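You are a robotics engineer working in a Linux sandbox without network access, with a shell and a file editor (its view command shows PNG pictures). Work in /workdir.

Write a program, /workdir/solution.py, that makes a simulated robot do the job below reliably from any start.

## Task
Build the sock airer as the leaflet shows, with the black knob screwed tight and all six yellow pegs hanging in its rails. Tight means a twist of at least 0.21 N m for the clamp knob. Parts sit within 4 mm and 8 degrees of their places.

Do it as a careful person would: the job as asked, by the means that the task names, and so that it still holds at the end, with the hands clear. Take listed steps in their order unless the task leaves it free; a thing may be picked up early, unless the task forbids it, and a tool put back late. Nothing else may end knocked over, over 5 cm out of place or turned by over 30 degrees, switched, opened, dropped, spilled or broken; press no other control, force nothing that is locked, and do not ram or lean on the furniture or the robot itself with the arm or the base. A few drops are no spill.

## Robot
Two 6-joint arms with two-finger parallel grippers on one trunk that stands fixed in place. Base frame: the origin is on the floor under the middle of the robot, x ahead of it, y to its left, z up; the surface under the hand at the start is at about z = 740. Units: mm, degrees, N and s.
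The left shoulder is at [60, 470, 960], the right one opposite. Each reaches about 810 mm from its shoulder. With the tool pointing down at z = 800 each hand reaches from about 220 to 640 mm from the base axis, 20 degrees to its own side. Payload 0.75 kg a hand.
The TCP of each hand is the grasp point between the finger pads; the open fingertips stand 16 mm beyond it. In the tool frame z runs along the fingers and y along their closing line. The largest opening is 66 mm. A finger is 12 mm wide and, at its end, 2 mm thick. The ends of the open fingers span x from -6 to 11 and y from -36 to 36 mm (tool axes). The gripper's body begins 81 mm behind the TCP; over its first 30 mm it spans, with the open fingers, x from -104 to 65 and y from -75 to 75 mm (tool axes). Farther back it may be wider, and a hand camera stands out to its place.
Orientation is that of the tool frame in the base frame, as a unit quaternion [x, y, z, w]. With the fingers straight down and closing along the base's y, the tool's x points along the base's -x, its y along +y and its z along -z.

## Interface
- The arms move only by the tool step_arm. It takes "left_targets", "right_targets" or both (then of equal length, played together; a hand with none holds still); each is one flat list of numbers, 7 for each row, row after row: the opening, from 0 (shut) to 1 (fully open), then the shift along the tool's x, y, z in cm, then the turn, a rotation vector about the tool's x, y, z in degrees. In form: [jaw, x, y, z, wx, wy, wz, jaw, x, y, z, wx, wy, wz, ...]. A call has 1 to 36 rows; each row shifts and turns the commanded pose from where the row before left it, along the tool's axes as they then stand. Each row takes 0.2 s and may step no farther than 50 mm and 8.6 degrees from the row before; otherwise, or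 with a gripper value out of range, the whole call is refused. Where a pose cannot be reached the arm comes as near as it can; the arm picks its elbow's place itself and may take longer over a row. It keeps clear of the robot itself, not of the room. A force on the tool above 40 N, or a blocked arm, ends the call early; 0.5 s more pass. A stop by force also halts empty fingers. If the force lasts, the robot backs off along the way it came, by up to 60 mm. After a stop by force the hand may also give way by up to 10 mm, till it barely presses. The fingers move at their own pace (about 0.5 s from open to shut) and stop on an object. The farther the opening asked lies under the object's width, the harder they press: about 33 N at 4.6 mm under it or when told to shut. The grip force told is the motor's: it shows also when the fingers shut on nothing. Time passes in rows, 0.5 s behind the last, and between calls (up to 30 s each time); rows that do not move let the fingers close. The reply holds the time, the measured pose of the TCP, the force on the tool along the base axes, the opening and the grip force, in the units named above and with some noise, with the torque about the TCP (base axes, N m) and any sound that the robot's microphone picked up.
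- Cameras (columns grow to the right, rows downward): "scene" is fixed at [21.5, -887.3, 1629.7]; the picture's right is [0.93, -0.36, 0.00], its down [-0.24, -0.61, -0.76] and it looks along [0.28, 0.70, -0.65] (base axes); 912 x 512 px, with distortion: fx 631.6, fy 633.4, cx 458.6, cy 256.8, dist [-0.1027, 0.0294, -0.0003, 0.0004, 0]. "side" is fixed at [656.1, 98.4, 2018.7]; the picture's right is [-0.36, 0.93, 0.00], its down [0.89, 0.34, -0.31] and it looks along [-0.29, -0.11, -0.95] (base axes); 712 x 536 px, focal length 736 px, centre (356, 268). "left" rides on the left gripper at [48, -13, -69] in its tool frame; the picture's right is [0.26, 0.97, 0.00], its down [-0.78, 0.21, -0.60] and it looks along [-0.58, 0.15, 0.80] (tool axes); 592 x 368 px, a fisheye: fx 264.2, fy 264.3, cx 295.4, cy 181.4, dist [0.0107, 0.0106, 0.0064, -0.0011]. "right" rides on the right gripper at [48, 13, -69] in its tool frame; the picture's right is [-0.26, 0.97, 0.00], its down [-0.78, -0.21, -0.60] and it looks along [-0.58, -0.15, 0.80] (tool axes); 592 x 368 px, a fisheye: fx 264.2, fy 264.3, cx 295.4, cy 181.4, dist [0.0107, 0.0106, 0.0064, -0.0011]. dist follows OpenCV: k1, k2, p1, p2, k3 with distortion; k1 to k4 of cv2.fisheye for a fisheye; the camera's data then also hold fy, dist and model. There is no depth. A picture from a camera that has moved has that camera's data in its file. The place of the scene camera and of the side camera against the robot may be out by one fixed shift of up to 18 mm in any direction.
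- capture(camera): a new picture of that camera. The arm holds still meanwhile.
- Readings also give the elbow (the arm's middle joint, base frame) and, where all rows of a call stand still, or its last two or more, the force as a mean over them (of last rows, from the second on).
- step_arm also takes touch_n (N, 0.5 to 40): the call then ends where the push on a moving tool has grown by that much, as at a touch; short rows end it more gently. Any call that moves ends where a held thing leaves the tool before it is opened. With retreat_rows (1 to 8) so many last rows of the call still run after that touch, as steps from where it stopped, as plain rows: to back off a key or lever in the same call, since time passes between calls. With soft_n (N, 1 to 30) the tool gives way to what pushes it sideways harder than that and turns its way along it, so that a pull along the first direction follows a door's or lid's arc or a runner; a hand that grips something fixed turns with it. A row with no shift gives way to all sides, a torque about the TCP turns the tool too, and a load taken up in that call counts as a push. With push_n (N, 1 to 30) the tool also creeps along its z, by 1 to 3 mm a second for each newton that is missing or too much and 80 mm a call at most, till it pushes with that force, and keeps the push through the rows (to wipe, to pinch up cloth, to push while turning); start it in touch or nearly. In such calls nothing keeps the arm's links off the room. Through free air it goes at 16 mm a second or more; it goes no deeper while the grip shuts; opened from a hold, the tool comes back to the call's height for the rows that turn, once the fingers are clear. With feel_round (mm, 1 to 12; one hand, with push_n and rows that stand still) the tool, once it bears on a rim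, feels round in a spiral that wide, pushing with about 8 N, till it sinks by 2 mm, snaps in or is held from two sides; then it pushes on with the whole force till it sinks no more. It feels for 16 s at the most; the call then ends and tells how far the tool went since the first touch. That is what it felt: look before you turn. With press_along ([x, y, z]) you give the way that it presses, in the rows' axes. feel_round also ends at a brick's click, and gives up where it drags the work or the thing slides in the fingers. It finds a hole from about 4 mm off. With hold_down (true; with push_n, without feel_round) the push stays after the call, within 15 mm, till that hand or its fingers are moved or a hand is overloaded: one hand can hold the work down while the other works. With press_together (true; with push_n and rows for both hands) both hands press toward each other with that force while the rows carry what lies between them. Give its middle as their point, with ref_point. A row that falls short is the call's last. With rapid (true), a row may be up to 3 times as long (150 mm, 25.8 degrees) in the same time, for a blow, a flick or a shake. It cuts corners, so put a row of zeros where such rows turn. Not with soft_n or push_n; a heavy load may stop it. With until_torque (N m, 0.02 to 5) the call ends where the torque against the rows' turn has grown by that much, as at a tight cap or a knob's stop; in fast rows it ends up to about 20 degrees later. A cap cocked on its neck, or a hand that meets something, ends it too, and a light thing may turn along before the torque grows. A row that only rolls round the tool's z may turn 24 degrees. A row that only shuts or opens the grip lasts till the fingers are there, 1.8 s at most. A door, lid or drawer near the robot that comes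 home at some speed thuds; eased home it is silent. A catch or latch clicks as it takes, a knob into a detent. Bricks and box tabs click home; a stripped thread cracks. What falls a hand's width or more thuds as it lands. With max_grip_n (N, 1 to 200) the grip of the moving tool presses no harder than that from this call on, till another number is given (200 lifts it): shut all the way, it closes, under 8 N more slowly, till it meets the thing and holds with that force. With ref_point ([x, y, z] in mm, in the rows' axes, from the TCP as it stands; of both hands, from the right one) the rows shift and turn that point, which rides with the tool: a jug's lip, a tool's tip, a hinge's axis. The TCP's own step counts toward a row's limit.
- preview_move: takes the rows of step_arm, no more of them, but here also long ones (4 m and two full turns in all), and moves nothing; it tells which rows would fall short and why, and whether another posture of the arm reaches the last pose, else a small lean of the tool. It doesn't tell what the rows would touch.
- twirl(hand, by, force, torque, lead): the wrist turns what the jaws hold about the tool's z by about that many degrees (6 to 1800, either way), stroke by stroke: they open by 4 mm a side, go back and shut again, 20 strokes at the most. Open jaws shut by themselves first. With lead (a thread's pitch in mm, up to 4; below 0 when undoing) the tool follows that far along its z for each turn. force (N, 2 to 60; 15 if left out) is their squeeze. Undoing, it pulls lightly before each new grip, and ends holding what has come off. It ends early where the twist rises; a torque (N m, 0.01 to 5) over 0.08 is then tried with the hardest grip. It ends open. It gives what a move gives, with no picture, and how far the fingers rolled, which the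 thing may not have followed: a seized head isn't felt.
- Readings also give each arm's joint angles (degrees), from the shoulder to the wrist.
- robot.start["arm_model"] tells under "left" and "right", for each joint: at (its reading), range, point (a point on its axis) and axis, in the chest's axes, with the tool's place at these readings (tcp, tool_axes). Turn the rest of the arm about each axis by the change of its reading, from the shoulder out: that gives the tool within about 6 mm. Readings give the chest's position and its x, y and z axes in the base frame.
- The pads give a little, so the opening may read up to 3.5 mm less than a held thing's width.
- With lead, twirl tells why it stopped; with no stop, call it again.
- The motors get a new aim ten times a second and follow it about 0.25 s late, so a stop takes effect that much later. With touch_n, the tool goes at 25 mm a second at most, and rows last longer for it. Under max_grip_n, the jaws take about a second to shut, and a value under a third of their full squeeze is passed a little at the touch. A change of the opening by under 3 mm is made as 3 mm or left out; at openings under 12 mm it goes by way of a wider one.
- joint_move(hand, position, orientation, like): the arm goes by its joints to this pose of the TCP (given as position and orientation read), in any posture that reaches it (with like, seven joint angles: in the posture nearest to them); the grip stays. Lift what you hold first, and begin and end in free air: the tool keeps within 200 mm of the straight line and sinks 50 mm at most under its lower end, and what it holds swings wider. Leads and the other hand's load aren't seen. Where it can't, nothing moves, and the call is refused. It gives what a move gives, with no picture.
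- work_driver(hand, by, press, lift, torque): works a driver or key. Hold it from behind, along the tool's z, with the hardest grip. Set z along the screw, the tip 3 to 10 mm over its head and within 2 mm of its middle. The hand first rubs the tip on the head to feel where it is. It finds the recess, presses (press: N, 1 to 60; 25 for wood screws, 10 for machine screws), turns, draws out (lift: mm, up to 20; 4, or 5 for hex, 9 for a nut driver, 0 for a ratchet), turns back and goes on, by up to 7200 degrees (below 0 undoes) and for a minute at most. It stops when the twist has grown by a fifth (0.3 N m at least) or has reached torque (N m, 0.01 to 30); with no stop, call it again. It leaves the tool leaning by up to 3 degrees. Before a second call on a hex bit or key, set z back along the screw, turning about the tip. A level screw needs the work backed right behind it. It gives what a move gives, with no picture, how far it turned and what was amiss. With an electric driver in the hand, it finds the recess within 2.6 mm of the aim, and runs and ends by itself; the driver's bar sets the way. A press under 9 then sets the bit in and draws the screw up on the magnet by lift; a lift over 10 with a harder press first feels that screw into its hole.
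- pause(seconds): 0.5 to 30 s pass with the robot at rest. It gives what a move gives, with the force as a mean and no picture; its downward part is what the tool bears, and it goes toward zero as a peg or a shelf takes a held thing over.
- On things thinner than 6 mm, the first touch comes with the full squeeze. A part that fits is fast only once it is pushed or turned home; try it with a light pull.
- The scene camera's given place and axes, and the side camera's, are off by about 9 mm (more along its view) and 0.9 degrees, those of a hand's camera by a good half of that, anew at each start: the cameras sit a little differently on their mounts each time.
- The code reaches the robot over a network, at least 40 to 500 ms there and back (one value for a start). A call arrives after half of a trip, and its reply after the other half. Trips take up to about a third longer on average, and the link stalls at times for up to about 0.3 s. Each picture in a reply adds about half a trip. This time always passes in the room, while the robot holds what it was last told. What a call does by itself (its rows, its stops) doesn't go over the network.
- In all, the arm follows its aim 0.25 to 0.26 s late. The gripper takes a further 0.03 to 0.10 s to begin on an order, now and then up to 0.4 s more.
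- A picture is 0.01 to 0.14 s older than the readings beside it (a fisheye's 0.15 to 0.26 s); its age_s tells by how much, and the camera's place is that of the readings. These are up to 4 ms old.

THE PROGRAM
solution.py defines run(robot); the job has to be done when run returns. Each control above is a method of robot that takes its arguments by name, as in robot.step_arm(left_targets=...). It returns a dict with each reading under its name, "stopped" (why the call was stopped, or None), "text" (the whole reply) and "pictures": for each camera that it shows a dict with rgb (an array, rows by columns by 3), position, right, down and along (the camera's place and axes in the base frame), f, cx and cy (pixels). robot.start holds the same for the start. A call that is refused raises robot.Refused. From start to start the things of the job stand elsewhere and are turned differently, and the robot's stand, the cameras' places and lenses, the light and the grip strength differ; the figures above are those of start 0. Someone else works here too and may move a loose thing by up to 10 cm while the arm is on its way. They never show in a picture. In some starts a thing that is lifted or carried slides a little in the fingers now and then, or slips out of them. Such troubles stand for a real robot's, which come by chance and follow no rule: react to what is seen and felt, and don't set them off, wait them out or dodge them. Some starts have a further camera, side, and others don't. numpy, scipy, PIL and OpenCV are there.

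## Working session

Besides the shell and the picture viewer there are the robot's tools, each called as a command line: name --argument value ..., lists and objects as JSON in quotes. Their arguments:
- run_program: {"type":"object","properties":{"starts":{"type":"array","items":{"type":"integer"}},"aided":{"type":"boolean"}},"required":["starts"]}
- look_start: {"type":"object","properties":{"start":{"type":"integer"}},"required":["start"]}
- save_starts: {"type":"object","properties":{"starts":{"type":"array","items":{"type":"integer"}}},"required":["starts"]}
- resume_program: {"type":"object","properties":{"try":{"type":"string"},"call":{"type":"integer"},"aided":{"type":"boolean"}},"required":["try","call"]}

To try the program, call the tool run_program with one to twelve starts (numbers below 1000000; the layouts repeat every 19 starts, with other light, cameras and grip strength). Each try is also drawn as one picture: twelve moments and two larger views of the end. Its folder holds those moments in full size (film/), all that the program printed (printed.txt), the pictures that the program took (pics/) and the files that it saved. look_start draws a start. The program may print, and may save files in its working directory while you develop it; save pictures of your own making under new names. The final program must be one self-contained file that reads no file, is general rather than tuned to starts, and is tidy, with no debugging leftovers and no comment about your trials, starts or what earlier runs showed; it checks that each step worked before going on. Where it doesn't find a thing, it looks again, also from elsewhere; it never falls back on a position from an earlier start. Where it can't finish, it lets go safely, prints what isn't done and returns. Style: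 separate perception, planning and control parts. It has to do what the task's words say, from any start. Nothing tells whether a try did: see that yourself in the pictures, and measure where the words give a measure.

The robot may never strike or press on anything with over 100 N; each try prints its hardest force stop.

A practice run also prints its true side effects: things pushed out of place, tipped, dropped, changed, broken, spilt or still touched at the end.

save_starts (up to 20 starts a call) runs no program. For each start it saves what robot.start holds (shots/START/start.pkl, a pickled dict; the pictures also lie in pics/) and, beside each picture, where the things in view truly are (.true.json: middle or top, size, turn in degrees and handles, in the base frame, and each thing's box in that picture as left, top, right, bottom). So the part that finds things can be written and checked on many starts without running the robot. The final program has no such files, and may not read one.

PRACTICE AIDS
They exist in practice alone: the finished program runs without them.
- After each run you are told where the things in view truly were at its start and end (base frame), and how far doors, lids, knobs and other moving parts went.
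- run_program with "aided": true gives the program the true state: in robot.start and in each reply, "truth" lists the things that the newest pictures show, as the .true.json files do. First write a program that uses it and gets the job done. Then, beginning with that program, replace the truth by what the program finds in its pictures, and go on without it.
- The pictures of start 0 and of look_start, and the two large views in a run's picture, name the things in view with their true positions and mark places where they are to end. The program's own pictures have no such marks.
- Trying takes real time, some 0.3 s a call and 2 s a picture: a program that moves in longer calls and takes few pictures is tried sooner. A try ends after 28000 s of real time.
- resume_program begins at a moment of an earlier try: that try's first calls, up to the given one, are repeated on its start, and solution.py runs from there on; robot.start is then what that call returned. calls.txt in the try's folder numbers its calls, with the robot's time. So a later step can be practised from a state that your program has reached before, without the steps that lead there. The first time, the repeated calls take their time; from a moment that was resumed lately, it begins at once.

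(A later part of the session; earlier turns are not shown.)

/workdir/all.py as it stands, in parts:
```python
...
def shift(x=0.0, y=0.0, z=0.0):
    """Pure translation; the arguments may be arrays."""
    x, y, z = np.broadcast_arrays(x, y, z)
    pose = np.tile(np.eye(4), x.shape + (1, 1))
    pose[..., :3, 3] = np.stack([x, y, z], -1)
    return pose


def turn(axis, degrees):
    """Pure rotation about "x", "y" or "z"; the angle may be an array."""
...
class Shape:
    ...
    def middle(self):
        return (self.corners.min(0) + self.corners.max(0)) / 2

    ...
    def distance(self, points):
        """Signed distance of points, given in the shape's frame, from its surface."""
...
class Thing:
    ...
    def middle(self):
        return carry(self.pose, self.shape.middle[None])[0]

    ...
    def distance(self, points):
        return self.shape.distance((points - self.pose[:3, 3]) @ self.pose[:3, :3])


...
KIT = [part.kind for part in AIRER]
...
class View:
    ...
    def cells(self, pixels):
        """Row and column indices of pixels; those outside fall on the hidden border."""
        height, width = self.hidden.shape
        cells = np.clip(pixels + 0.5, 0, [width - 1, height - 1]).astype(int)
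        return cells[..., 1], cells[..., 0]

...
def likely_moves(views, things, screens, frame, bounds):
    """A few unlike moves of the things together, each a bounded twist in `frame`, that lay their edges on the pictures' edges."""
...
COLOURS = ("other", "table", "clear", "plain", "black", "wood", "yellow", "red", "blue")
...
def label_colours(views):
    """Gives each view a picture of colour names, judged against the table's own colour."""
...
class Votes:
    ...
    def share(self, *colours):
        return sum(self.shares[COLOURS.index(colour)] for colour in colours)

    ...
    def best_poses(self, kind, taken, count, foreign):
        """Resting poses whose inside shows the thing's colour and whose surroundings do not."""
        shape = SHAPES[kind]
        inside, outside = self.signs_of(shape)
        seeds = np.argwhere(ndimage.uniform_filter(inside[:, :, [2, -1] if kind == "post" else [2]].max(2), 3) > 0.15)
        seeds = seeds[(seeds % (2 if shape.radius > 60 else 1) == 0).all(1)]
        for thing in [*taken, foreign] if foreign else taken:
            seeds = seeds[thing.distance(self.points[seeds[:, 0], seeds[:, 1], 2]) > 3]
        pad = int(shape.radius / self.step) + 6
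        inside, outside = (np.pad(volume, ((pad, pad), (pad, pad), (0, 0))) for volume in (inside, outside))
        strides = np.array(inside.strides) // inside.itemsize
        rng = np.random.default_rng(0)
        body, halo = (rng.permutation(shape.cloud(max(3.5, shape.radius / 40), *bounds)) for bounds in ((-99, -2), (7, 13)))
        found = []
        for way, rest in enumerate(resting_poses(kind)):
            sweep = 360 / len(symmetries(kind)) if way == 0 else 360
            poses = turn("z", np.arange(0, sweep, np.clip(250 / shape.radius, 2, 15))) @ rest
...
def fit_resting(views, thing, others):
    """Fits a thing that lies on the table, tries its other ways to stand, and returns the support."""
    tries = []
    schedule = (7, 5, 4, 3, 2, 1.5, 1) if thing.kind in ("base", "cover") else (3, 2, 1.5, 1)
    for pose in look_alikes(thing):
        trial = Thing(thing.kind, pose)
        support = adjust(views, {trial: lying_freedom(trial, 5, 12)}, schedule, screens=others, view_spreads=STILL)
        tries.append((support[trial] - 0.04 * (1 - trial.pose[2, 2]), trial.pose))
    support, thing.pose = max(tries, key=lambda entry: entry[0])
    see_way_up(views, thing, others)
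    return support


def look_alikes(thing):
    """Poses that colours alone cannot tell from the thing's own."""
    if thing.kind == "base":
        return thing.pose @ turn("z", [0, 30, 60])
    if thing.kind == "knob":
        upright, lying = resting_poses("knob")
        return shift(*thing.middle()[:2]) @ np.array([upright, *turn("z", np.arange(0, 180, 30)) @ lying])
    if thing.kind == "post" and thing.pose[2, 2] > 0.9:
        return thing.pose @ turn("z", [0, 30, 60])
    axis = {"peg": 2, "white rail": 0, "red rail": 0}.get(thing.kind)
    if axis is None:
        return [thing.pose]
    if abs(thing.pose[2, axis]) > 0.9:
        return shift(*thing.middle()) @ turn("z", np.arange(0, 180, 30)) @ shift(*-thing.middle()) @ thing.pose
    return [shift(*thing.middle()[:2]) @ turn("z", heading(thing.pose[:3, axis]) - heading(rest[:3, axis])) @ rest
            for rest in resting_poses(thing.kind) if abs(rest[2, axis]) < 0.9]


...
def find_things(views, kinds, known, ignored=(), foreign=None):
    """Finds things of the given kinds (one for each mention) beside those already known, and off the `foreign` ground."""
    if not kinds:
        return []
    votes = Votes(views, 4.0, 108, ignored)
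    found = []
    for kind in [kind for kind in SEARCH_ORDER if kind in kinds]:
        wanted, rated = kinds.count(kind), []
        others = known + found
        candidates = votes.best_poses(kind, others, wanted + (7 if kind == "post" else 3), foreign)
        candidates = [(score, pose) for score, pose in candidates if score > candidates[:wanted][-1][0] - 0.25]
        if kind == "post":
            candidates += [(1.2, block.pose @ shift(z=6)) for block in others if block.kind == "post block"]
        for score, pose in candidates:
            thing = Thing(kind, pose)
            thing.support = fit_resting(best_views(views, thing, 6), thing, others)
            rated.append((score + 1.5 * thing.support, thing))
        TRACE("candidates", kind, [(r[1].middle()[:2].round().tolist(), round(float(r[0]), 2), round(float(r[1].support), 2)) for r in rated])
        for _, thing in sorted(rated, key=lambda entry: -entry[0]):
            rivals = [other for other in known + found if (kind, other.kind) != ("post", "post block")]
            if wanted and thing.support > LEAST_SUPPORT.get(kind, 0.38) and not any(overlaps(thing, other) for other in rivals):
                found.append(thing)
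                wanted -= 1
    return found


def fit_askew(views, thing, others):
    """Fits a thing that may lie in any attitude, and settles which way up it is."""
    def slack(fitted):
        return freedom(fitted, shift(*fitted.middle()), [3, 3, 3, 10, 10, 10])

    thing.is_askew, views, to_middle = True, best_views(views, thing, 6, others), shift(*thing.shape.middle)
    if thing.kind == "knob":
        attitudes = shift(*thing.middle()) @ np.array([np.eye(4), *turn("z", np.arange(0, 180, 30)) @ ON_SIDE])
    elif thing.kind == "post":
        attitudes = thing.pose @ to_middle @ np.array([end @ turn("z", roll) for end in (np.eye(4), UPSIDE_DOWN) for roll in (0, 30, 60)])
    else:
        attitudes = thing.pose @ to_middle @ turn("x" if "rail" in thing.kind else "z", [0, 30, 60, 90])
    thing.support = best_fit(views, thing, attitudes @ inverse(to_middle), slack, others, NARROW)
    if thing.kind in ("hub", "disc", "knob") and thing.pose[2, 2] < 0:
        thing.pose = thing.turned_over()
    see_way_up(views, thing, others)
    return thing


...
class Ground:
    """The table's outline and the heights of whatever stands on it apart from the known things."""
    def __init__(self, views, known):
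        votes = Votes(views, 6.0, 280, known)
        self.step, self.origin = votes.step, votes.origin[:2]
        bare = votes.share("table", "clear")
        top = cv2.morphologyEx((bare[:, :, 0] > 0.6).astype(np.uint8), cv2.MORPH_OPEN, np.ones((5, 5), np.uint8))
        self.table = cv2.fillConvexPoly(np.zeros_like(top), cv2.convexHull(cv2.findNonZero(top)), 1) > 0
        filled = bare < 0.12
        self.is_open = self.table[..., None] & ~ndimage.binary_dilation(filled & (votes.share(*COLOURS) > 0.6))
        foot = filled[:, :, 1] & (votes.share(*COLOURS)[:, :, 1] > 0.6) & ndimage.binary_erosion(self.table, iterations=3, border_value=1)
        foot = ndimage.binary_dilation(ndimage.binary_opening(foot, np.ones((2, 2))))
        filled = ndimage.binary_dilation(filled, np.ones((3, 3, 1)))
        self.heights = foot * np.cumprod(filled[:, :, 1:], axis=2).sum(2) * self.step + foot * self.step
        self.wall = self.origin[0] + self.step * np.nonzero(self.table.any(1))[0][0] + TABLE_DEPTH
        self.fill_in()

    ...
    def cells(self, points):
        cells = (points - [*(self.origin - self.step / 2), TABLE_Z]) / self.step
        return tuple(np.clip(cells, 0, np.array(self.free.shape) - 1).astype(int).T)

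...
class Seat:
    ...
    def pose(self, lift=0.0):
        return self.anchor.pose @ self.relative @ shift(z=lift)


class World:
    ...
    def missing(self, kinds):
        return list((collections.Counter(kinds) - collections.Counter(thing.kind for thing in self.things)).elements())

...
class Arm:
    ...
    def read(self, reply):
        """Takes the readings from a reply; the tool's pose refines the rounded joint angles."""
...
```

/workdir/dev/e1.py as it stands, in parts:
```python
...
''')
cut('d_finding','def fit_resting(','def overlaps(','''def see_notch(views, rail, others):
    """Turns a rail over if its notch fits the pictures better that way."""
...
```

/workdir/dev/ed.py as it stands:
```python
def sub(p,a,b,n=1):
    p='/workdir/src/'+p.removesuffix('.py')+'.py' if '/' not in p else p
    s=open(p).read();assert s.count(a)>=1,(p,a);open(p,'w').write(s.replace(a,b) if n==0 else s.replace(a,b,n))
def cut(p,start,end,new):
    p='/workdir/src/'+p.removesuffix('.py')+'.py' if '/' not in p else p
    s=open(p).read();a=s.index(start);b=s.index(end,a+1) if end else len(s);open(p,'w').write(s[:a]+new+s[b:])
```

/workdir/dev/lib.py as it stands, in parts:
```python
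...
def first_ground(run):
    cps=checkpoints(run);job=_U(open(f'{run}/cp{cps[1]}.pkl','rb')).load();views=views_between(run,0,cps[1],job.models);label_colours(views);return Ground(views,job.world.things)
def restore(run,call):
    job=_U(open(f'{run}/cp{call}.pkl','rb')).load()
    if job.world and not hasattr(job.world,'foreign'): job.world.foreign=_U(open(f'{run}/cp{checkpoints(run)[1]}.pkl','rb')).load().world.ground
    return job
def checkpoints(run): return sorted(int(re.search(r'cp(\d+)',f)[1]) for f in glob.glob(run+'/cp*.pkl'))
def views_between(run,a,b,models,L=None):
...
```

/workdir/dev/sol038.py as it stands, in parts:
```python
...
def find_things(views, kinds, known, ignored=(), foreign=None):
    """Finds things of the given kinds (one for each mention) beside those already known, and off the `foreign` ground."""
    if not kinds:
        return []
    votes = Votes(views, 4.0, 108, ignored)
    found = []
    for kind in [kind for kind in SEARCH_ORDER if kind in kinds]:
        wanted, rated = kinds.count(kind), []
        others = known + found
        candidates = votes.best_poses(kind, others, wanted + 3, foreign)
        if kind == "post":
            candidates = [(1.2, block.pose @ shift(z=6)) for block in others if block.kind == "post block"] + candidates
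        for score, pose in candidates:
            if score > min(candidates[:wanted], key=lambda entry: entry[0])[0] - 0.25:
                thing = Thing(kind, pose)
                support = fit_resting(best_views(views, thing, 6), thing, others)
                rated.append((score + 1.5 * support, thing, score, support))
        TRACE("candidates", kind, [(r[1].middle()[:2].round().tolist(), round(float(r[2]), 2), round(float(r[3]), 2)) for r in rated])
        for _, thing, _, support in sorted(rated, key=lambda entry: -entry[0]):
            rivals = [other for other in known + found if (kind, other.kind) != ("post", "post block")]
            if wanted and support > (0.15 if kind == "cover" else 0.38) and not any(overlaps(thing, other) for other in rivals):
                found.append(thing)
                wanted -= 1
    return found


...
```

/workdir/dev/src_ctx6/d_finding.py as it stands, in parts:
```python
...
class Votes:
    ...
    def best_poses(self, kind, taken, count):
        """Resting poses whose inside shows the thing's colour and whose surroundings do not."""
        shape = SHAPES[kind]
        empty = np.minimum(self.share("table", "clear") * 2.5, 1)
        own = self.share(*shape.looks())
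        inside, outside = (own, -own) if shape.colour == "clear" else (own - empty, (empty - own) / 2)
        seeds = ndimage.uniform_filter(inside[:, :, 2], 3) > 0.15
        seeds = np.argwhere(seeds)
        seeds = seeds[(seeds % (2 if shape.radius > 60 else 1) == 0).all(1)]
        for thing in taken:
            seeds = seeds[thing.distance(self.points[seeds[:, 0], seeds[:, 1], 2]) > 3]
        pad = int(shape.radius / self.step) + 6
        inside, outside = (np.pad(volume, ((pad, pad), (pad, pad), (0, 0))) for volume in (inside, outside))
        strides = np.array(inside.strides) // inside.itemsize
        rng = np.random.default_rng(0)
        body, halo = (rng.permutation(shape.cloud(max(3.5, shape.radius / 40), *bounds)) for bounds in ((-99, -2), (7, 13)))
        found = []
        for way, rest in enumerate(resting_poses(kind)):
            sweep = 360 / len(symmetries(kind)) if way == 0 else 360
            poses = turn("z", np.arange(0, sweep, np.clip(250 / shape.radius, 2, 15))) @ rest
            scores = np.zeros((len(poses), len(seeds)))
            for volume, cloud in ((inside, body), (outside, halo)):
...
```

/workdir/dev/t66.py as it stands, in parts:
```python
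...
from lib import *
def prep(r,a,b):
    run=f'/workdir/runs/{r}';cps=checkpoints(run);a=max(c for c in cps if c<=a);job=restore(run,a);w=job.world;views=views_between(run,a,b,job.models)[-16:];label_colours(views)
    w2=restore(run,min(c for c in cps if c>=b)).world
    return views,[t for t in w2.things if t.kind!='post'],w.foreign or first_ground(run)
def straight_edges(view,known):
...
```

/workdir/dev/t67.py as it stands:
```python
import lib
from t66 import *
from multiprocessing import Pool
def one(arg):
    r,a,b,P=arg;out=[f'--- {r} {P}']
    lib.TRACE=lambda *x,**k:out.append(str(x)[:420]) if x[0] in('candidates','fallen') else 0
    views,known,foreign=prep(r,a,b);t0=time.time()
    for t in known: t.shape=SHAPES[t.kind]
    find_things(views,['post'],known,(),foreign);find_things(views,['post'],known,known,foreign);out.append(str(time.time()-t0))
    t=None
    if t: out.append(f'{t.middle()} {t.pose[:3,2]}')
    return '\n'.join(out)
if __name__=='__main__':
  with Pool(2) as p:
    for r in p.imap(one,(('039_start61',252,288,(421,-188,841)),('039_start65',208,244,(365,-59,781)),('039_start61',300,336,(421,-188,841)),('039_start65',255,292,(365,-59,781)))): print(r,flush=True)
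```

```bash
cd /workdir/dev; export OMP_NUM_THREADS=1; python - <<'E'
exec(open('ed.py').read())
sub('d_finding','''        for thing in [*taken, foreign] if foreign else taken:
            seeds = seeds[thing.distance(self.points[seeds[:, 0], seeds[:, 1], 2]) > 3]
''','''        for thing in taken:
            seeds = seeds[thing.distance(self.points[(*seeds.T, 2)]) > 3]
        if foreign:
            seeds = seeds[foreign.is_open[foreign.cells(self.points[(*seeds.T, 2)])] & (foreign.distance(self.points[(*seeds.T, 2)]) > 3)]
''')
sub('d_finding','''        self.is_open = self.table[..., None] & ~ndimage.binary_dilation(filled & (votes.share(*COLOURS) > 0.6))
        foot = filled[:, :, 1] & (votes.share(*COLOURS)[:, :, 1] > 0.6) & ndimage.binary_erosion(self.table, iterations=3, border_value=1)
''','''        is_seen, inner = votes.share(*COLOURS) > 0.6, ndimage.binary_erosion(self.table, iterations=2)
        self.is_open = inner[..., None] & ~ndimage.binary_dilation(filled & is_seen)
        foot = (filled & is_seen)[:, :, 1] & ndimage.binary_erosion(self.table, iterations=3, border_value=1)
''')
sub('./t66.py','w.foreign or first_ground(run)','ground_of(run)')
sub('./t66.py','def prep(','''def ground_of(run):
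    cps=checkpoints(run);k=next(k for k,c in enumerate(cps) if restore(run,c).world and not restore(run,c).world.missing(KIT));job=restore(run,cps[k])
    views=views_between(run,cps[k-1],cps[k],job.models)[:16];label_colours(views);return Ground(views,job.world.things)
def prep(''')
E
python t67.py
```

```text
--- 039_start61 (421, -188, 841)
('candidates', 'post', [([414.0, -184.0], 1.28, 0.35), ([273.0, 156.0], 0.9, 0.14), ([412.0, -319.0], 0.96, 0.19), ([428.0, -304.0], 0.96, 0.21), ([318.0, -160.0], 0.83, 0.13), ([436.0, -295.0], 0.96, 0.22), ([340.0, -159.0], 0.86, 0.15), ([572.0, 137.0], 0.87, 0.17), ([464.0, -329.0], 1.45, 0.17)])
('candidates', 'post', [([414.0, -184.0], 1.21, 0.36), ([365.0, -537.0], 0.97, 0.22), ([394.0, -583.0], 0.84, 0.22), ([762.0, 199.0], 0.76, 0.17), ([581.0, -543.0], 0.8, 0.22), ([434.0, -544.0], 0.71, 0.17), ([760.0, 229.0], 0.7, 0.16), ([765.0, -263.0], 0.74, 0.2), ([464.0, -329.0], 1.45, 0.17)])
8.648439168930054
--- 039_start65 (365, -59, 781)
('candidates', 'post', [([422.0, -470.0], 1.2, 0.22), ([348.0, -81.0], 1.01, 0.17), ([403.0, -89.0], 1.0, 0.18), ([316.0, 295.0], 1.04, 0.22), ([332.0, -96.0], 0.94, 0.19), ([316.0, -119.0], 0.89, 0.16), ([444.0, 24.0], 0.85, 0.14), ([521.0, -510.0], 0.98, 0.23), ([566.0, -257.0], 1.5, 0.2)])
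('candidates', 'post', [([422.0, -470.0], 1.21, 0.22), ([350.0, -72.0], 1.1, 0.16), ([420.0, -15.0], 1.11, 0.19), ([390.0, -33.0], 1.03, 0.19), ([316.0, -119.0], 0.94, 0.16), ([435.0, -441.0], 0.97, 0.2), ([436.0, 409.0], 0.98, 0.2), ([373.0, -50.0], 0.94, 0.2), ([566.0, -257.0], 1.5, 0.2)])
13.229777336120605
--- 039_start61 (421, -188, 841)
('candidates', 'post', [([413.0, -185.0], 1.24, 0.34), ([272.0, 156.0], 0.97, 0.19), ([411.0, -318.0], 0.96, 0.18), ([340.0, -161.0], 0.92, 0.17), ([436.0, -295.0], 0.95, 0.2), ([429.0, -304.0], 0.96, 0.22), ([263.0, -16.0], 0.8, 0.12), ([265.0, -129.0], 0.74, 0.09), ([465.0, -330.0], 1.45, 0.17)])
('candidates', 'post', [([420.0, -192.0], 1.24, 0.38), ([366.0, -538.0], 0.99, 0.25), ([397.0, -583.0], 0.85, 0.22), ([765.0, 200.0], 0.77, 0.18), ([436.0, -543.0], 0.71, 0.16), ([762.0, 228.0], 0.68, 0.14), ([580.0, -280.0], 0.74, 0.2), ([762.0, -263.0], 0.77, 0.23), ([465.0, -330.0], 1.45, 0.17)])
17.373404264450073
--- 039_start65 (365, -59, 781)
('candidates', 'post', [([422.0, -471.0], 1.27, 0.21), ([348.0, -80.0], 1.02, 0.17), ([405.0, -88.0], 1.01, 0.19), ([317.0, 306.0], 1.1, 0.26), ([565.0, -256.0], 1.5, 0.2)])
('candidates', 'post', [([422.0, -471.0], 1.28, 0.21), ([350.0, -72.0], 1.13, 0.18), ([421.0, -14.0], 1.06, 0.17), ([389.0, -32.0], 1.01, 0.2), ([565.0, -256.0], 1.5, 0.2)])
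9.411760091781616
```

```bash
cd /workdir/dev; export OMP_NUM_THREADS=1; python - <<'E'
exec(open('ed.py').read())
sub('d_finding','if thing.kind in ("base", "cover") else (3, 2, 1.5, 1)','if thing.kind in ("base", "post", "cover") else (3, 2, 1.5, 1)')
sub('d_finding','wanted + (7 if kind == "post" else 3)','wanted + 3')
sub('d_finding','''        if foreign:
            seeds = seeds[foreign.is_open[foreign.cells(self.points[(*seeds.T, 2)])] & (foreign.distance(self.points[(*seeds.T, 2)]) > 3)]
''','''        if foreign:
            points = self.points[(*seeds.T, 2)]
            seeds = seeds[foreign.is_open[foreign.cells(points)] & (foreign.distance(points) > 3)]
''')
E
python t67.py; cat ../src/g_control.py; cat sim.py | head -60
```

```text
--- 039_start61 (421, -188, 841)
('candidates', 'post', [([415.0, -184.0], 1.3, 0.37), ([272.0, 156.0], 0.94, 0.17), ([411.0, -316.0], 0.93, 0.18), ([425.0, -305.0], 1.07, 0.28), ([465.0, -333.0], 1.46, 0.18)])
('candidates', 'post', [([415.0, -184.0], 1.23, 0.38), ([366.0, -538.0], 0.95, 0.21), ([396.0, -582.0], 0.83, 0.21), ([761.0, 199.0], 0.79, 0.19), ([465.0, -333.0], 1.46, 0.18)])
11.304499626159668
--- 039_start65 (365, -59, 781)
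('candidates', 'post', [([427.0, -470.0], 1.25, 0.25), ([348.0, -81.0], 1.0, 0.16), ([407.0, -85.0], 1.06, 0.22), ([316.0, 295.0], 0.99, 0.19), ([566.0, -257.0], 1.5, 0.2)])
('candidates', 'post', [([427.0, -470.0], 1.26, 0.25), ([352.0, -72.0], 1.15, 0.19), ([420.0, -15.0], 1.12, 0.2), ([392.0, -34.0], 1.05, 0.2), ([566.0, -257.0], 1.5, 0.2)])
14.129125118255615
--- 039_start61 (421, -188, 841)
('candidates', 'post', [([416.0, -186.0], 1.26, 0.35), ([272.0, 157.0], 0.98, 0.2), ([409.0, -312.0], 0.96, 0.18), ([341.0, -164.0], 0.93, 0.17), ([465.0, -330.0], 1.45, 0.16)])
('candidates', 'post', [([422.0, -186.0], 1.53, 0.58), ([366.0, -539.0], 0.95, 0.23), ([397.0, -582.0], 0.84, 0.21), ([768.0, 202.0], 0.79, 0.19), ([465.0, -330.0], 1.45, 0.16)])
13.768125295639038
--- 039_start65 (365, -59, 781)
('candidates', 'post', [([427.0, -471.0], 1.3, 0.24), ([348.0, -77.0], 1.02, 0.17), ([407.0, -86.0], 1.05, 0.21), ([317.0, 306.0], 1.1, 0.26), ([564.0, -257.0], 1.5, 0.2)])
('candidates', 'post', [([427.0, -471.0], 1.31, 0.24), ([352.0, -69.0], 1.16, 0.21), ([420.0, -13.0], 1.15, 0.23), ([390.0, -33.0], 1.02, 0.21), ([564.0, -257.0], 1.5, 0.2)])
13.335382223129272


# ======================================================================================
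# Control: one arm
# ======================================================================================

TAP = 0.65  # Degrees by which the shoulder leads when it presses lightly.


class Trouble(Exception):
    """A step did not go as planned, and the table has to be looked over again."""


class Rethink(Exception):
    """A step was broken off because things are known to be other than planned."""


class Arm:
    """Sends an arm its rows, keeps track of the commanded pose and makes up for the joints' lag."""

    def __init__(self, robot, side):
        self.robot, self.side, self.model = robot, side, ArmModel(side)
        self.jaw = 1.0
        self.load = self.grasp = self.origin = None
        self.drift = np.eye(4)
        self.lag_found = np.zeros((2, 6))
        self.rising = np.full(6, 0.5)
        self.read(robot.start)
        self.first_picture = robot.start["pictures"][side]
        self.camera_mount = inverse(self.reading) @ camera_pose(self.first_picture)
        self.take_over(self.joints)

    def read(self, reply):
        """Takes the readings from a reply; the tool's pose refines the rounded joint angles."""
        self.reading = pose_of(Rotation.from_quat(reply[self.side + "_orientation"]).as_matrix(), reply[self.side + "_position"])
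        angles = np.delete(reply[self.side + "_joint angles"], 2) * (MIRROR if self.side == "left" else 1)
        here, *moved = link_frames(SHOULDERS[self.side], angles + np.eye(7, 6, -1) * 0.03)[2]
        misfit, *slopes = to_twist(inverse(here) @ np.array([self.reading, *moved])) / np.repeat([0.15, 0.08], 3)
        slopes = np.array(slopes)
        self.joints = angles + 0.03 * np.linalg.solve(slopes @ slopes.T + np.eye(6), slopes @ misfit)
        self.opening = reply[self.side + "_width"]
        self.force = np.array(reply[self.side + "_ft_force"])
        self.torque = np.array(reply[self.side + "_torque"])
        return reply

    def tool(self):
        """Where the tool is, with the drift from the model that the last picture showed."""
        return self.drift @ self.model.tool(self.joints)

    def take_over(self, command):
        """Sets the commanded pose anew, so that the rows to come start from a known one."""
        pose = link_frames(SHOULDERS[self.side], command)[2]
        self.read(self.robot.joint_move(hand=self.side, position=pose[:3, 3].tolist(),
                                        orientation=Rotation.from_matrix(pose[:3, :3]).as_quat().tolist()))
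        self.command = command

    def relax(self):
        """Commands the arm to stay where it is, pressing on nothing."""
        self.rising[:] = 0.5
        self.take_over(self.joints + self.lags(self.joints, 0.5))

    def lags(self, joints, rising):
        """How far each joint's command must lead it; `rising` is 1 as its angle rises, 0 as it falls."""
        reach = length(link_frames(np.zeros(3), joints)[1][:2, 3])
        down, up = self.lag_found + [[-0.15, 0.1 - 0.0056 * reach, -0.7, -0.2, -0.4, -0.2],
                                     [0.15, 0.7 - 0.0021 * reach, 0.3, 0.2, 0.15, 0.2]]
        return down + (up - down) * rising

    def play(self, commands, **options):
        """Plays joint commands, one for each row. Returns why they were stopped, or None."""
        for first in range(0, len(commands), 36):
            chunk = np.array([self.command, *commands[first:first + 36]])
            poses = link_frames(SHOULDERS[self.side], chunk)[2]
            steps = to_twist(inverse(poses[:-1]) @ poses[1:]) * [0.1, 0.1, 0.1, 1, 1, 1]
            rows = np.insert(steps, 0, self.jaw, axis=1).round(6).ravel().tolist()
            reply = self.read(self.robot.step_arm(**{self.side + "_targets": rows}, **options))
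            self.command = chunk[-1]
            if reply["stopped"] or "push_n" in options:
                self.relax()
            self.check_hold()
            if reply["stopped"]:
                return reply["stopped"]
        return None

    def check_hold(self):
        """Tells by the opening whether the load is gone, or has slid till the fingers caught a thinner part of it."""
        if self.load and self.opening < 4:
            kind, self.load = self.load.kind, None
            raise Trouble(f"the {kind} has slipped out of the fingers")
        if self.load and self.opening < self.grasp.width - 5:
            self.grasp = self.grasp._replace(width=self.opening)
            raise Trouble(f"the {self.load.kind} has slid in the fingers")

    def follow(self, path, pace=35.0, learn=True, **options):
        """Moves through the joint angles of a path, by at most `pace` mm a row, easing in at its end.

        What the joints fall short by is added to their lags; `learn` may also name single joints for that.
        """
        corners = np.array([self.joints, *path])
        if joint_margin(corners[1:]).min() < -6:
            raise Trouble("a pose is out of reach")
        passed = np.append(0, np.cumsum(travel(corners[:-1], corners[1:]) + 1e-6))
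        marks, step = [passed[-1]], min(pace, 3.0)
        while marks[0] > step:
            marks.insert(0, marks[0] - step)
            step = min(pace, 1.8 * step)
        marks = np.union1d(marks, passed[1:]) if len(path) < 6 else np.array(marks)
        wanted = np.stack([np.interp(marks, passed, column) for column in corners.T], 1)
        commands, turned = [self.command], self.joints.copy()
        for joints in wanted:
            moved = np.abs(joints - turned) > 0.04
            self.rising = np.where(moved, joints > turned, self.rising)
            turned = np.where(moved, joints, turned)
            commands += small_steps(commands[-1], joints + self.lags(joints, self.rising))
        stopped = self.play(commands[1:], **options)
        if not stopped and self.force[2] < 22:
            short = 0.8 * learn * np.clip(corners[-1] - self.joints, -0.8, 0.8)
            self.lag_found = np.clip(self.lag_found + short * [self.rising == 0, self.rising == 1], -1.1, 1.1)
        return stopped

    def glide(self, *goals, pace=8.0, **options):
        """Moves the tool along straight lines through the poses."""
        poses = inverse(self.drift) @ np.array([self.tool(), *goals])
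        return self.follow(np.concatenate([straight_path(self.model, a, b) for a, b in zip(poses, poses[1:])]), pace, **options)

    def approach(self, start, goal):
        """Comes to the goal by way of `start`, with every joint taking a run-up from one side.

        The same approach falls short in the same way, so a second one is more exact than the first.
        """
        first, last = self.model.joints(inverse(self.drift) @ np.array([start, goal]))
        run_up = np.where(first - last > -0.2, 1, -1) * np.maximum(np.abs(first - last), 0.6)
        return self.follow([last + run_up, last], 8.0)

    def swings(self, point):
        """For each base axis, the turns of waist, shoulder and wrist pitch that move a point of the tool 1 mm along it.

        Also the turns that roll the tool by a degree and leave that point in place.
        """
        used = np.eye(6)[[0, 1, 4, 5]]
        here, *moved = carry(self.model.tool(self.joints + [0 * used[0], *used]), point[None])[:, 0]
        swings = np.linalg.solve(np.array(moved[:3]) - here, used[:3])
        return swings, used[3] - (moved[3] - here) @ swings

    def tap(self, joints, ease):
        """Presses down lightly with the shoulder, aims the other joints at some angles, and tells whether the hand sank.

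        Waist and wrist are too soft to drag anything; with `ease` the shoulder lets up first, so that they can follow.
        """
        is_shoulder, before = np.arange(6) == 1, self.joints[1]
        self.rising = np.where(is_shoulder, 1.0, 0.5)
        pressing = np.where(is_shoulder, before + TAP, joints) + self.lags(joints, self.rising)
        eased = np.where(is_shoulder, before + self.lags(joints, 0.3), pressing)
        unhindered(self.play([eased] * (3 if ease else 0) + [pressing] * 2))
        return self.joints[1] - before > TAP / 3.5

    def roll(self, angle, pace, **options):
        """Turns the last joint alone to an angle, by `pace` degrees a row."""
        goal = np.append(self.command[:5], angle)
        return self.play(np.linspace(self.command, goal, int(abs(angle - self.command[5]) / pace) + 2)[1:], **options)

    def set_opening(self, opening, **options):
        self.jaw = float(np.clip(opening / 66, 0, 1))
        self.play([self.command] * 2, **options)

    def look(self):
        picture = self.robot.capture(camera=self.side)["pictures"][self.side]
        joints = solve_joints(SHOULDERS[self.side], camera_pose(picture) @ inverse(self.camera_mount))
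        return View(picture, self.model, joints, self.opening)

    def imagine(self, joints):
        """A view that tells what would be in sight at other joint angles."""
        view = View(self.first_picture, self.model, joints, self.opening)
        if self.load:
            view.hidden |= view.covered_by(Thing(self.load.kind, view.tool @ self.load.pose).hulls())
        return view


def camera_pose(picture):
    axes = np.array([picture["right"], picture["down"], picture["along"]]).T
    return pose_of(Rotation.from_matrix(axes).as_matrix(), picture["position"])


def small_steps(start, goal):
    """Joint commands from one to another, close enough together for single rows."""
    distance, angle = gap(*link_frames(np.zeros(3), np.array([start, goal]))[2])
    return list(np.linspace(start, goal, int(max(distance / 42, angle / 7.5)) + 2)[1:])
exec(open('/workdir/dev/layouts.py').read().split("if __name__")[0])
from multiprocessing import Pool
OUT=[]
def TRACE(*a,**k): OUT.append(' '.join('%.1f'%x if isinstance(x,float) else str(x) for x in a))
def fake_world(n):
    tr=layout_truth(n);things=truth_things(tr)
    for t in tr:
        if t['tilt']>20: things.append(Thing('peg',shift(*t['centre'][:2])@turn('z',t['yaw'])@resting_poses('peg')[1]))
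    if not any(t.kind=='post block' for t in things): p=[t for t in things if t.kind=='post'][0];things.append(Thing('post block',p.pose@shift(z=-6)))
    if not any(t.kind=='cover' for t in things): b=[t for t in things if t.kind=='peg block'][0];things.append(Thing('cover',shift(b.pose[0,3]+55,b.pose[1,3]-220,740)))
    c=[t for t in things if t.kind=='cover'][0].pose[:2,3];dx,dy=c-[410,-415]
    g=Ground.__new__(Ground);g.step=6.;g.origin=TABLE_BOUNDS[0];x,y=np.meshgrid(np.arange(180,780,6.),np.arange(-600,600,6.),indexing='ij')
    g.table=(x>255+dx)&(y<350+dy);g.heights=np.zeros(x.shape)
    g.heights[(x>584+dx)&(y>-150+dy)&(y<270+dy)]=20
    g.heights[(abs(x-490-dx)<45)&(abs(y+510-dy)<45)]=270;g.heights[(abs(x-380-dx)<20)&(abs(y+510-dy)<20)]=110;g.heights[(y<-570+dy)]=100;g.heights[(x>580+dx)&(y<-490+dy)]=280
    g.wall=255+dx+520;g.fill_in();return World(things,g),(dx,dy)
class Sim(Job):
    def __init__(s,w):
        s.models={h:ArmModel(h) for h in SIDES};s.world=w;s.seatings={};s.relays=collections.Counter();s.log=[]
    def info(s,m,pose):
        T=pose@m.grasp.pose;q=s.models[m.side].joints(T);return '%s%.0f/%.0f'%(m.side[0],angle_between(T[:3,2],-Z),q[2])
    def relay(s,m): s.log.append('~'+m.thing.kind[:4]);m.thing.pose=m.goal
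    def slide(s,m): s.log.append('slide'+s.info(m,m.goal));m.thing.pose=m.goal
    def seat(s,m): s.log.append(m.thing.kind[:4].upper()+s.info(m,m.goal.pose(ENTRY[m.thing.kind])));s.world.add(m.thing,m.goal)
REAL={0:1007,1:39,13:123456,**{k:k for k in (2,3,4,5,6,7,8,9,11)}}
def one(n):
    OUT.clear();w,d=fake_world(n)
    if n in REAL:
        g=pickle.load(open(f'/workdir/runs/007_start{REAL[n]}/world.pkl','rb'))[2];lab,c=ndimage.label(g.heights)
        for k in range(1,c+1):
            if (lab==k).sum()<70 and np.argwhere(lab==k)[:,1].mean()*6-600>-400: g.heights[lab==k]=0
        solid=g.heights[...,None]>np.arange(60)*6;g.free=(ndimage.distance_transform_edt(~solid,6)-3).astype(np.float32);w.ground=g
    j=Sim(w);t0=time.time();err=''
    try:
        for _ in range(28):
            if not w.open_places(): break
            if KNOB in w.tower: w.is_tight=True
            try: j.place_base() if not w.tower else j.add_part(KIT[w.open_places()[0]])
            except Rethink: j.log.append('DARE')
            else: w.daring=0
        else: err='LOOP'
    except Trouble as e: err=str(e)
    global J;J=j
    open(f'/workdir/view/sim{n}.txt','w').write('\n'.join(OUT))
    return f'{n} {np.round(d,-1)} site {w.site[:2,3]} {heading(w.site[:3,0]):.0f} {time.time()-t0:.0f}s {err} '+' '.join(j.log)
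if __name__=='__main__':
    with Pool(2) as p:
        for r in p.imap(one,[int(a) for a in sys.argv[1:]] or range(19)): print(r,flush=True)
```

```bash
cd /workdir/dev; export OMP_NUM_THREADS=1; python - <<'E'
exec(open('ed.py').read())
sub('d_finding','if thing.kind in ("base", "post", "cover") else (3, 2, 1.5, 1)','if thing.kind in ("base", "cover") else (3, 2, 1.5, 1)')
sub('d_finding','''    if thing.kind == "post" and thing.pose[2, 2] > 0.9:
        return thing.pose @ turn("z", [0, 30, 60])
''','''    if thing.kind == "post":
        moves = likely_moves(views, [thing], others, shift(*thing.middle()), [10, 10, 0, 0, 0, 5 + 40 * thing.pose[2, 2]])
        return [thing.pose, *(moves[:2] @ thing.pose)]
''')
sub('d_finding','def look_alikes(thing):','def look_alikes(views, thing, others):')
sub('d_finding','in look_alikes(thing):','in look_alikes(views, thing, others):')
E
python t67.py; cat ../src/i_seating.py
```

```text
--- 039_start61 (421, -188, 841)
('candidates', 'post', [([422.0, -185.0], 1.63, 0.59), ([286.0, 157.0], 0.98, 0.2), ([412.0, -307.0], 1.09, 0.28), ([425.0, -305.0], 1.12, 0.31), ([475.0, -320.0], 1.46, 0.18)])
('candidates', 'post', [([422.0, -185.0], 1.55, 0.59), ([366.0, -539.0], 0.96, 0.22), ([389.0, -586.0], 0.82, 0.21), ([762.0, 206.0], 0.77, 0.18), ([475.0, -320.0], 1.46, 0.18)])
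23.772414922714233
--- 039_start65 (365, -59, 781)
('candidates', 'post', [([428.0, -470.0], 1.22, 0.23), ([357.0, -91.0], 1.04, 0.19), ([413.0, -84.0], 1.04, 0.2), ([323.0, 296.0], 1.04, 0.23), ([556.0, -262.0], 1.53, 0.22)])
('candidates', 'post', [([428.0, -470.0], 1.22, 0.23), ([355.0, -68.0], 1.15, 0.19), ([420.0, -15.0], 1.11, 0.19), ([399.0, -35.0], 1.07, 0.22), ([556.0, -262.0], 1.53, 0.22)])
22.009401082992554
--- 039_start61 (421, -188, 841)
('candidates', 'post', [([422.0, -186.0], 1.59, 0.57), ([287.0, 156.0], 1.03, 0.23), ([419.0, -310.0], 1.07, 0.26), ([337.0, -162.0], 0.96, 0.2), ([461.0, -333.0], 1.47, 0.18)])
('candidates', 'post', [([422.0, -186.0], 1.53, 0.58), ([365.0, -546.0], 0.98, 0.25), ([388.0, -595.0], 0.89, 0.24), ([764.0, 200.0], 0.77, 0.17), ([461.0, -333.0], 1.47, 0.18)])
20.464547395706177
--- 039_start65 (365, -59, 781)
('candidates', 'post', [([427.0, -470.0], 1.29, 0.23), ([357.0, -71.0], 1.06, 0.19), ([414.0, -85.0], 1.03, 0.2), ([324.0, 295.0], 1.11, 0.27), ([570.0, -251.0], 1.5, 0.2)])
('candidates', 'post', [([427.0, -470.0], 1.3, 0.23), ([355.0, -69.0], 1.14, 0.19), ([425.0, -8.0], 1.13, 0.22), ([400.0, -31.0], 1.09, 0.25), ([570.0, -251.0], 1.5, 0.2)])
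21.967581510543823


# ======================================================================================
# Control: seating the parts and screwing the knob tight
# ======================================================================================

# How a part finds its hole: how much it leans, and how far inside the hole its lowest corner is aimed; the steps of
# edging it on (how far past the hole's corner, with how much twist); how far it sinks once it is in; the depths at
# which it is then set upright, and the twists tried at each. The knob has the hole itself, so it leans the other way.
Start = collections.namedtuple("Start", "lean inset steps sinking depths twists")
STARTS = {
    "post": Start(4.5, 3.0, [(-1.7, 0), (-0.4, 0), (0.9, 0), (2.2, 0), (3.4, 0), (4, 1.5), (4.5, -1.5), (5, 3), (5.5, -3), (6, 0)],
                  3.6, (10, 16), (0, 2, -2)),
    "peg": Start(7.0, 2.0, [(1.25 * k - 0.75, 0) for k in range(8)], 3.6, (10, 16), (0,)),
    "knob": Start(-6.0, 1.8, [(0.7 * k - 1, 0) for k in range(9)], 1.7, (6.5,), (0, 5)),
}
TIGHT, FIRM = 0.25, 0.32


def watch_tower(arm, world, schedule=NARROW):
    """A glance at the tower, which may tell nothing if the fingers and their load hide most of it."""
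    view, in_sight, support = glance(arm, world, schedule)
    if in_sight > 120 and support < DOUBTFUL:
        raise Trouble("the airer is not where it was")
    return view


def watch_hole(arm, world, seat):
    """Corrects where the hand is by the edges round a hole alone."""
    view, mouth = arm.look(), seat.pose(ENTRY[seat.kind])[:3, 3]
    view.camera, view.tool = arm.drift @ view.camera, arm.drift @ view.tool
    height = carry(view.tool, arm.load.pose[None, :3, 3])[0, 2]
    watch_load(arm, view)
    holder, support = see_detail(view, seat.anchor, mouth, 34, world.things)
    if support > DOUBTFUL:
        sight = (view.camera[:3, 3] - mouth) / (view.camera[2, 3] - mouth[2])
        arm.drift = seat.anchor.pose @ inverse(holder) @ arm.drift
        arm.drift = shift(*sight * (height - (arm.tool() @ arm.load.pose)[2, 3])) @ arm.drift
    TRACE("hole", support, miss(arm, seat.pose(ENTRY[seat.kind])), view=view, things=[Thing(seat.anchor.kind, holder), Thing(arm.load.kind, view.tool @ arm.load.pose)])


def look_past_load(arm, world, seat):
    """Brings the held part near its seat, where it hides little of the tower, and looks; if need be from elsewhere too."""
    offsets = np.array(list(itertools.product((0, 22, -22, 45, -45), (0, 22, -22, 45, -45), (0, 20))))
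    joints = arm.model.joints(shift(*offsets.T) @ hold_at(arm, seat.pose(ENTRY[seat.kind] + 18)))
    room = Body(arm.model, arm.opening, arm.load).clearance(world.obstacles(), np.nan_to_num(joints))
    merits = np.full(len(joints), -np.inf)
    for k in np.nonzero((joint_margin(joints) > 1) & (room > 3))[0]:
        in_sight = tower_in_sight([arm.imagine(joints[k])], world.tower, world.things)
        merits[k] = np.log(np.sqrt(np.minimum(in_sight, 100)).sum() + 1) - length(offsets[k]) / 110
    for _ in range(3):
        k = merits.argmax()
        travel_to(arm, world, joints[k])
        TRACE("look past", offsets[k], merits[k])
        if glance(arm, world, WIDE)[2] > DOUBTFUL:
            return
        merits[length(offsets - offsets[k]) < 35] -= 1
    raise Trouble("the airer is not where it was")


def hover(arm, place, tolerance, look):
    """Brings the held part to `place(6)`, just over the point of first touch, and checks that by looks."""
    for is_looking in (True, True, False, False):
        unhindered(arm.approach(hold_at(arm, place(18)), hold_at(arm, place(6))))
        if is_looking:
            look()
        TRACE("hover", miss(arm, place(6)))
        if length(miss(arm, place(6))[:2]) < tolerance:
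            break


def aside(attempt):
    """A small shift of the aim, another one for each attempt after the second."""
    return shift(*turn("z", 137 * attempt)[:3, 0] * 1.2 * (attempt > 1))


def start_on_stud(arm, world, seat, attempt):
    """Lowers the part straight over the post's tip, and tells whether it went on."""
    entry = ENTRY[seat.kind]
    hover(arm, lambda height: seat.pose(entry + height) @ aside(attempt), 0.9, lambda: watch_tower(arm, world))
    for depth, least in ((7, 2), (13, 8)):
        arm.glide(hold_at(arm, seat.pose(entry - depth) @ aside(attempt)), pace=4, learn=False)
        watch_tower(arm, world, WIDE)
        TRACE("sunk", miss(arm, seat.pose(entry)), arm.force)
        if miss(arm, seat.pose(entry))[2] > -least:
            return False
    return True


def leaning(kind, corner):
    """The turn that makes one corner of an upright part's foot its lowest."""
    return from_twist(np.array([0, 0, 0, -corner[1], corner[0], 0]) * STARTS[kind].lean)


def ranked_corners(arm, world, mouth):
    """The corners of a hole, the best first to edge a part toward.

    The wrist should not swing the part downward, and the airer has least play outward and clockwise.
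    """
    outward = unit((mouth[:3, 3] - SHOULDERS[arm.side]) * [1, 1, 0])
    spoke = (mouth[:3, 3] - world.tower[0].pose[:3, 3]) * [1, 1, 0]

    def cost(corner):
        tool, way = hold_at(arm, mouth @ leaning(arm.load.kind, corner)), mouth[:3, :3] @ corner
        rise = way @ outward * (tool[:3, 2] @ outward)
        return min(strain(arm.model, tool, 20), 30) + 6 * max(-rise, 0) + 3 * (way @ spoke < -20) + 3 * (np.cross(spoke, way)[2] > 20)

    return sorted((X + Y, X - Y, Y - X, -X - Y), key=cost)


def start_leaning(arm, world, seat, attempt):
    """Dips the leaning part's lowest corner into the hole, and edges it to the hole's corner. Tells whether it sank in."""
    kind, start = seat.kind, STARTS[seat.kind]
    corner, inset = ranked_corners(arm, world, seat.pose(ENTRY[kind]))[attempt // 2 % 3], start.inset + attempt % 2
    hover(arm, lambda height: seat.pose(ENTRY[kind] + height + 1) @ shift(*-inset * corner) @ leaning(kind, corner), 1.3,
          lambda: watch_hole(arm, world, seat) if kind == "peg" else watch_tower(arm, world))
    mouth, aim = seat.pose(ENTRY[kind]), arm.joints
    swings, spin = arm.swings(arm.load.pose[:3, 3])
    first, steps, is_blocked, rim = miss(arm, mouth)[2], [(-inset, 0), *start.steps], False, 0.0
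    for _ in range(20):
        offset, steps = miss(arm, mouth)[:3], steps[is_blocked:]
        if is_blocked and kind == "knob":  # It sinks too little to be judged by its height alone.
            rim = max(rim, offset[2] - 0.5)
        if offset[2] < rim - start.sinking - 0.6 or is_blocked and offset @ corner > 10 or not steps:
            break
        way = mouth[:3, :3] @ ((inset + steps[0][0]) * corner + (offset[2] - first - 2) * Z)
        is_blocked = not arm.tap(aim + way @ swings + steps[0][1] * spin, is_blocked)
        TRACE("tap", steps[0], miss(arm, mouth)[:3] * (corner + Z), miss(arm, mouth)[5], shoulder_torque(arm))
    return miss(arm, mouth)[2] < rim - start.sinking and set_upright(arm, world, seat)


def set_upright(arm, world, seat):
    """Stands a part up that leans in its hole, pushing it on, and tells whether it went deeper."""
    start, mouth = STARTS[seat.kind], seat.pose(ENTRY[seat.kind])
    arm.drift = mouth @ from_twist(miss(arm, mouth) * [-0.5, -0.5, 0, 0, 0, -1]) @ inverse(mouth) @ arm.drift
    for depth in start.depths:
        for twist in start.twists:
            arm.glide(hold_at(arm, mouth @ shift(z=-depth) @ turn("z", twist)), pace=4, learn=False)
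            if seat.kind == "knob":
                watch_tower(arm, world, WIDE)
            TRACE("upright", miss(arm, mouth), shoulder_torque(arm))
            if miss(arm, mouth)[2] < 4.5 - depth:
                break
        else:
            return False
    return True


def comes_free(arm, world, seat):
    """Lifts a part that seems not to have gone in. A knob that its thread has caught brings the post along, and is put back."""
    low = arm.tool()
    arm.glide(shift(z=12 - miss(arm, seat.pose(ENTRY[seat.kind]))[2]) @ low, learn=False)
    if seat.kind != "knob":
        watch_tower(arm, world, WIDE)
        return True
    lifted = glance(arm, world, WIDE, (0, 0))[2]
    if lifted > SURE:
        return True
    arm.glide(low, pace=4, learn=False)
    return glance(arm, world, WIDE)[2] < lifted + 0.12


def insert(arm, world, seat):
    """Seats the held part, lets go of it, and makes sure that it is home."""
    look_past_load(arm, world, seat)
    for attempt in range(4 if seat.kind == "post" else 7):
        entered = (start_leaning if seat.kind in STARTS else start_on_stud)(arm, world, seat, attempt)
        TRACE("RESULT", seat.kind, seat.index, attempt, entered, arm.side, arm.joints.round())
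        if entered:
            break
        if not comes_free(arm, world, seat):
            set_upright(arm, world, seat)
            break
    else:
        raise Trouble(f"the {seat.kind} does not go in")
    if seat.kind != "knob":
        arm.glide(hold_at(arm, seat.pose(1 if seat.kind == "peg" else -2)), pace=4, learn=False)
        TRACE("lowered", miss(arm, seat.pose()), arm.force)
    part = let_go(arm, world)
    part.pose = seat.pose(6 * (seat.kind == "knob"))
    view = watch_tower(arm, world, WIDE)
    lift, support = see_lift([view], part, seat.pose(), ENTRY[seat.kind], world.things)
    TRACE("SEATED", seat.kind, lift, support, view=view, things=[part])
    if support < DOUBTFUL:
        raise Trouble(f"the {seat.kind} is not in its seat")
    if not is_home(seat.kind, lift):
        raise Trouble(f"the {seat.kind} is stuck above its seat")
    world.add(part, seat)


def over_knob(arm, world, height):
    """The upright pose of the tool that has the pads at a height over the disc, with the hand turned far back."""
    centre = carry(world.tower[POST].pose @ within_holder(KNOB), Z[None] * (height + PAD[2]))[0]
    tool = shift(*centre) @ POINTING_DOWN
    return tool @ turn("z", -140 - arm.model.joints(tool)[5])


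def fresh_grip(arm, angle):
    arm.set_opening(44)
    arm.roll(angle, 23)
    arm.set_opening(0)
    if abs(arm.opening - GRIPS["knob"][2]) > 3.6:
        raise Trouble("the fingers missed the knob")


def tighten(arm, idle):
    """Turns the knob on slowly, with new grips in case one slips, and returns the greatest twist beyond that of a free turn."""
    twist = 0.0
    for angle in (-60, -38, -16):
        fresh_grip(arm, angle)
        for _ in range(4):
            arm.roll(arm.command[5] + 3, 1)
            twist = max(twist, abs(arm.torque[2]) - idle)
            TRACE("tighten", arm.joints[5], arm.torque[2], idle, arm.opening)
            if twist > FIRM:
                return twist
    return twist


def screw_knob(arm, world):
    """Runs the knob down its thread stroke by stroke, tightens it, and makes sure that it lies on the disc."""
    arm.jaw = 1.0
    travel_to(arm, world, arm.model.joints(over_knob(arm, world, 50)))
    for height in (40, 15, 15):
        watch_tower(arm, world, WIDE)
        unhindered(arm.approach(over_knob(arm, world, height + 15), over_knob(arm, world, height)))
    TRACE("over knob", to_twist(inverse(over_knob(arm, world, 15)) @ arm.tool()))
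    arm.relax()
    idle, twist = [], 0.0
    for _ in range(14):
        fresh_grip(arm, -150)
        stopped = arm.roll(150, 12, until_torque=0.15)
        TRACE("stroke", stopped, arm.opening, arm.joints[5], arm.torque, to_twist(inverse(over_knob(arm, world, 15)) @ arm.tool())[:3])
        if stopped:
            twist = tighten(arm, np.median(idle or [0.05]))
        else:
            idle.append(abs(arm.torque[2]))
        if twist > TIGHT:
            break
    withdraw(arm, 44)
    knob, seat = world.tower[KNOB], world.seats(KNOB)[0]
    view = watch_tower(arm, world, WIDE)
    lift, support = see_lift([view], Thing("knob", knob.pose), seat.pose(), ENTRY["knob"], world.obstacles().without(knob).things)
    TRACE("KNOB", twist, lift, support)
    if twist <= TIGHT or lift > KNOB_HOME:
        raise Trouble("the knob is not screwed home")
```

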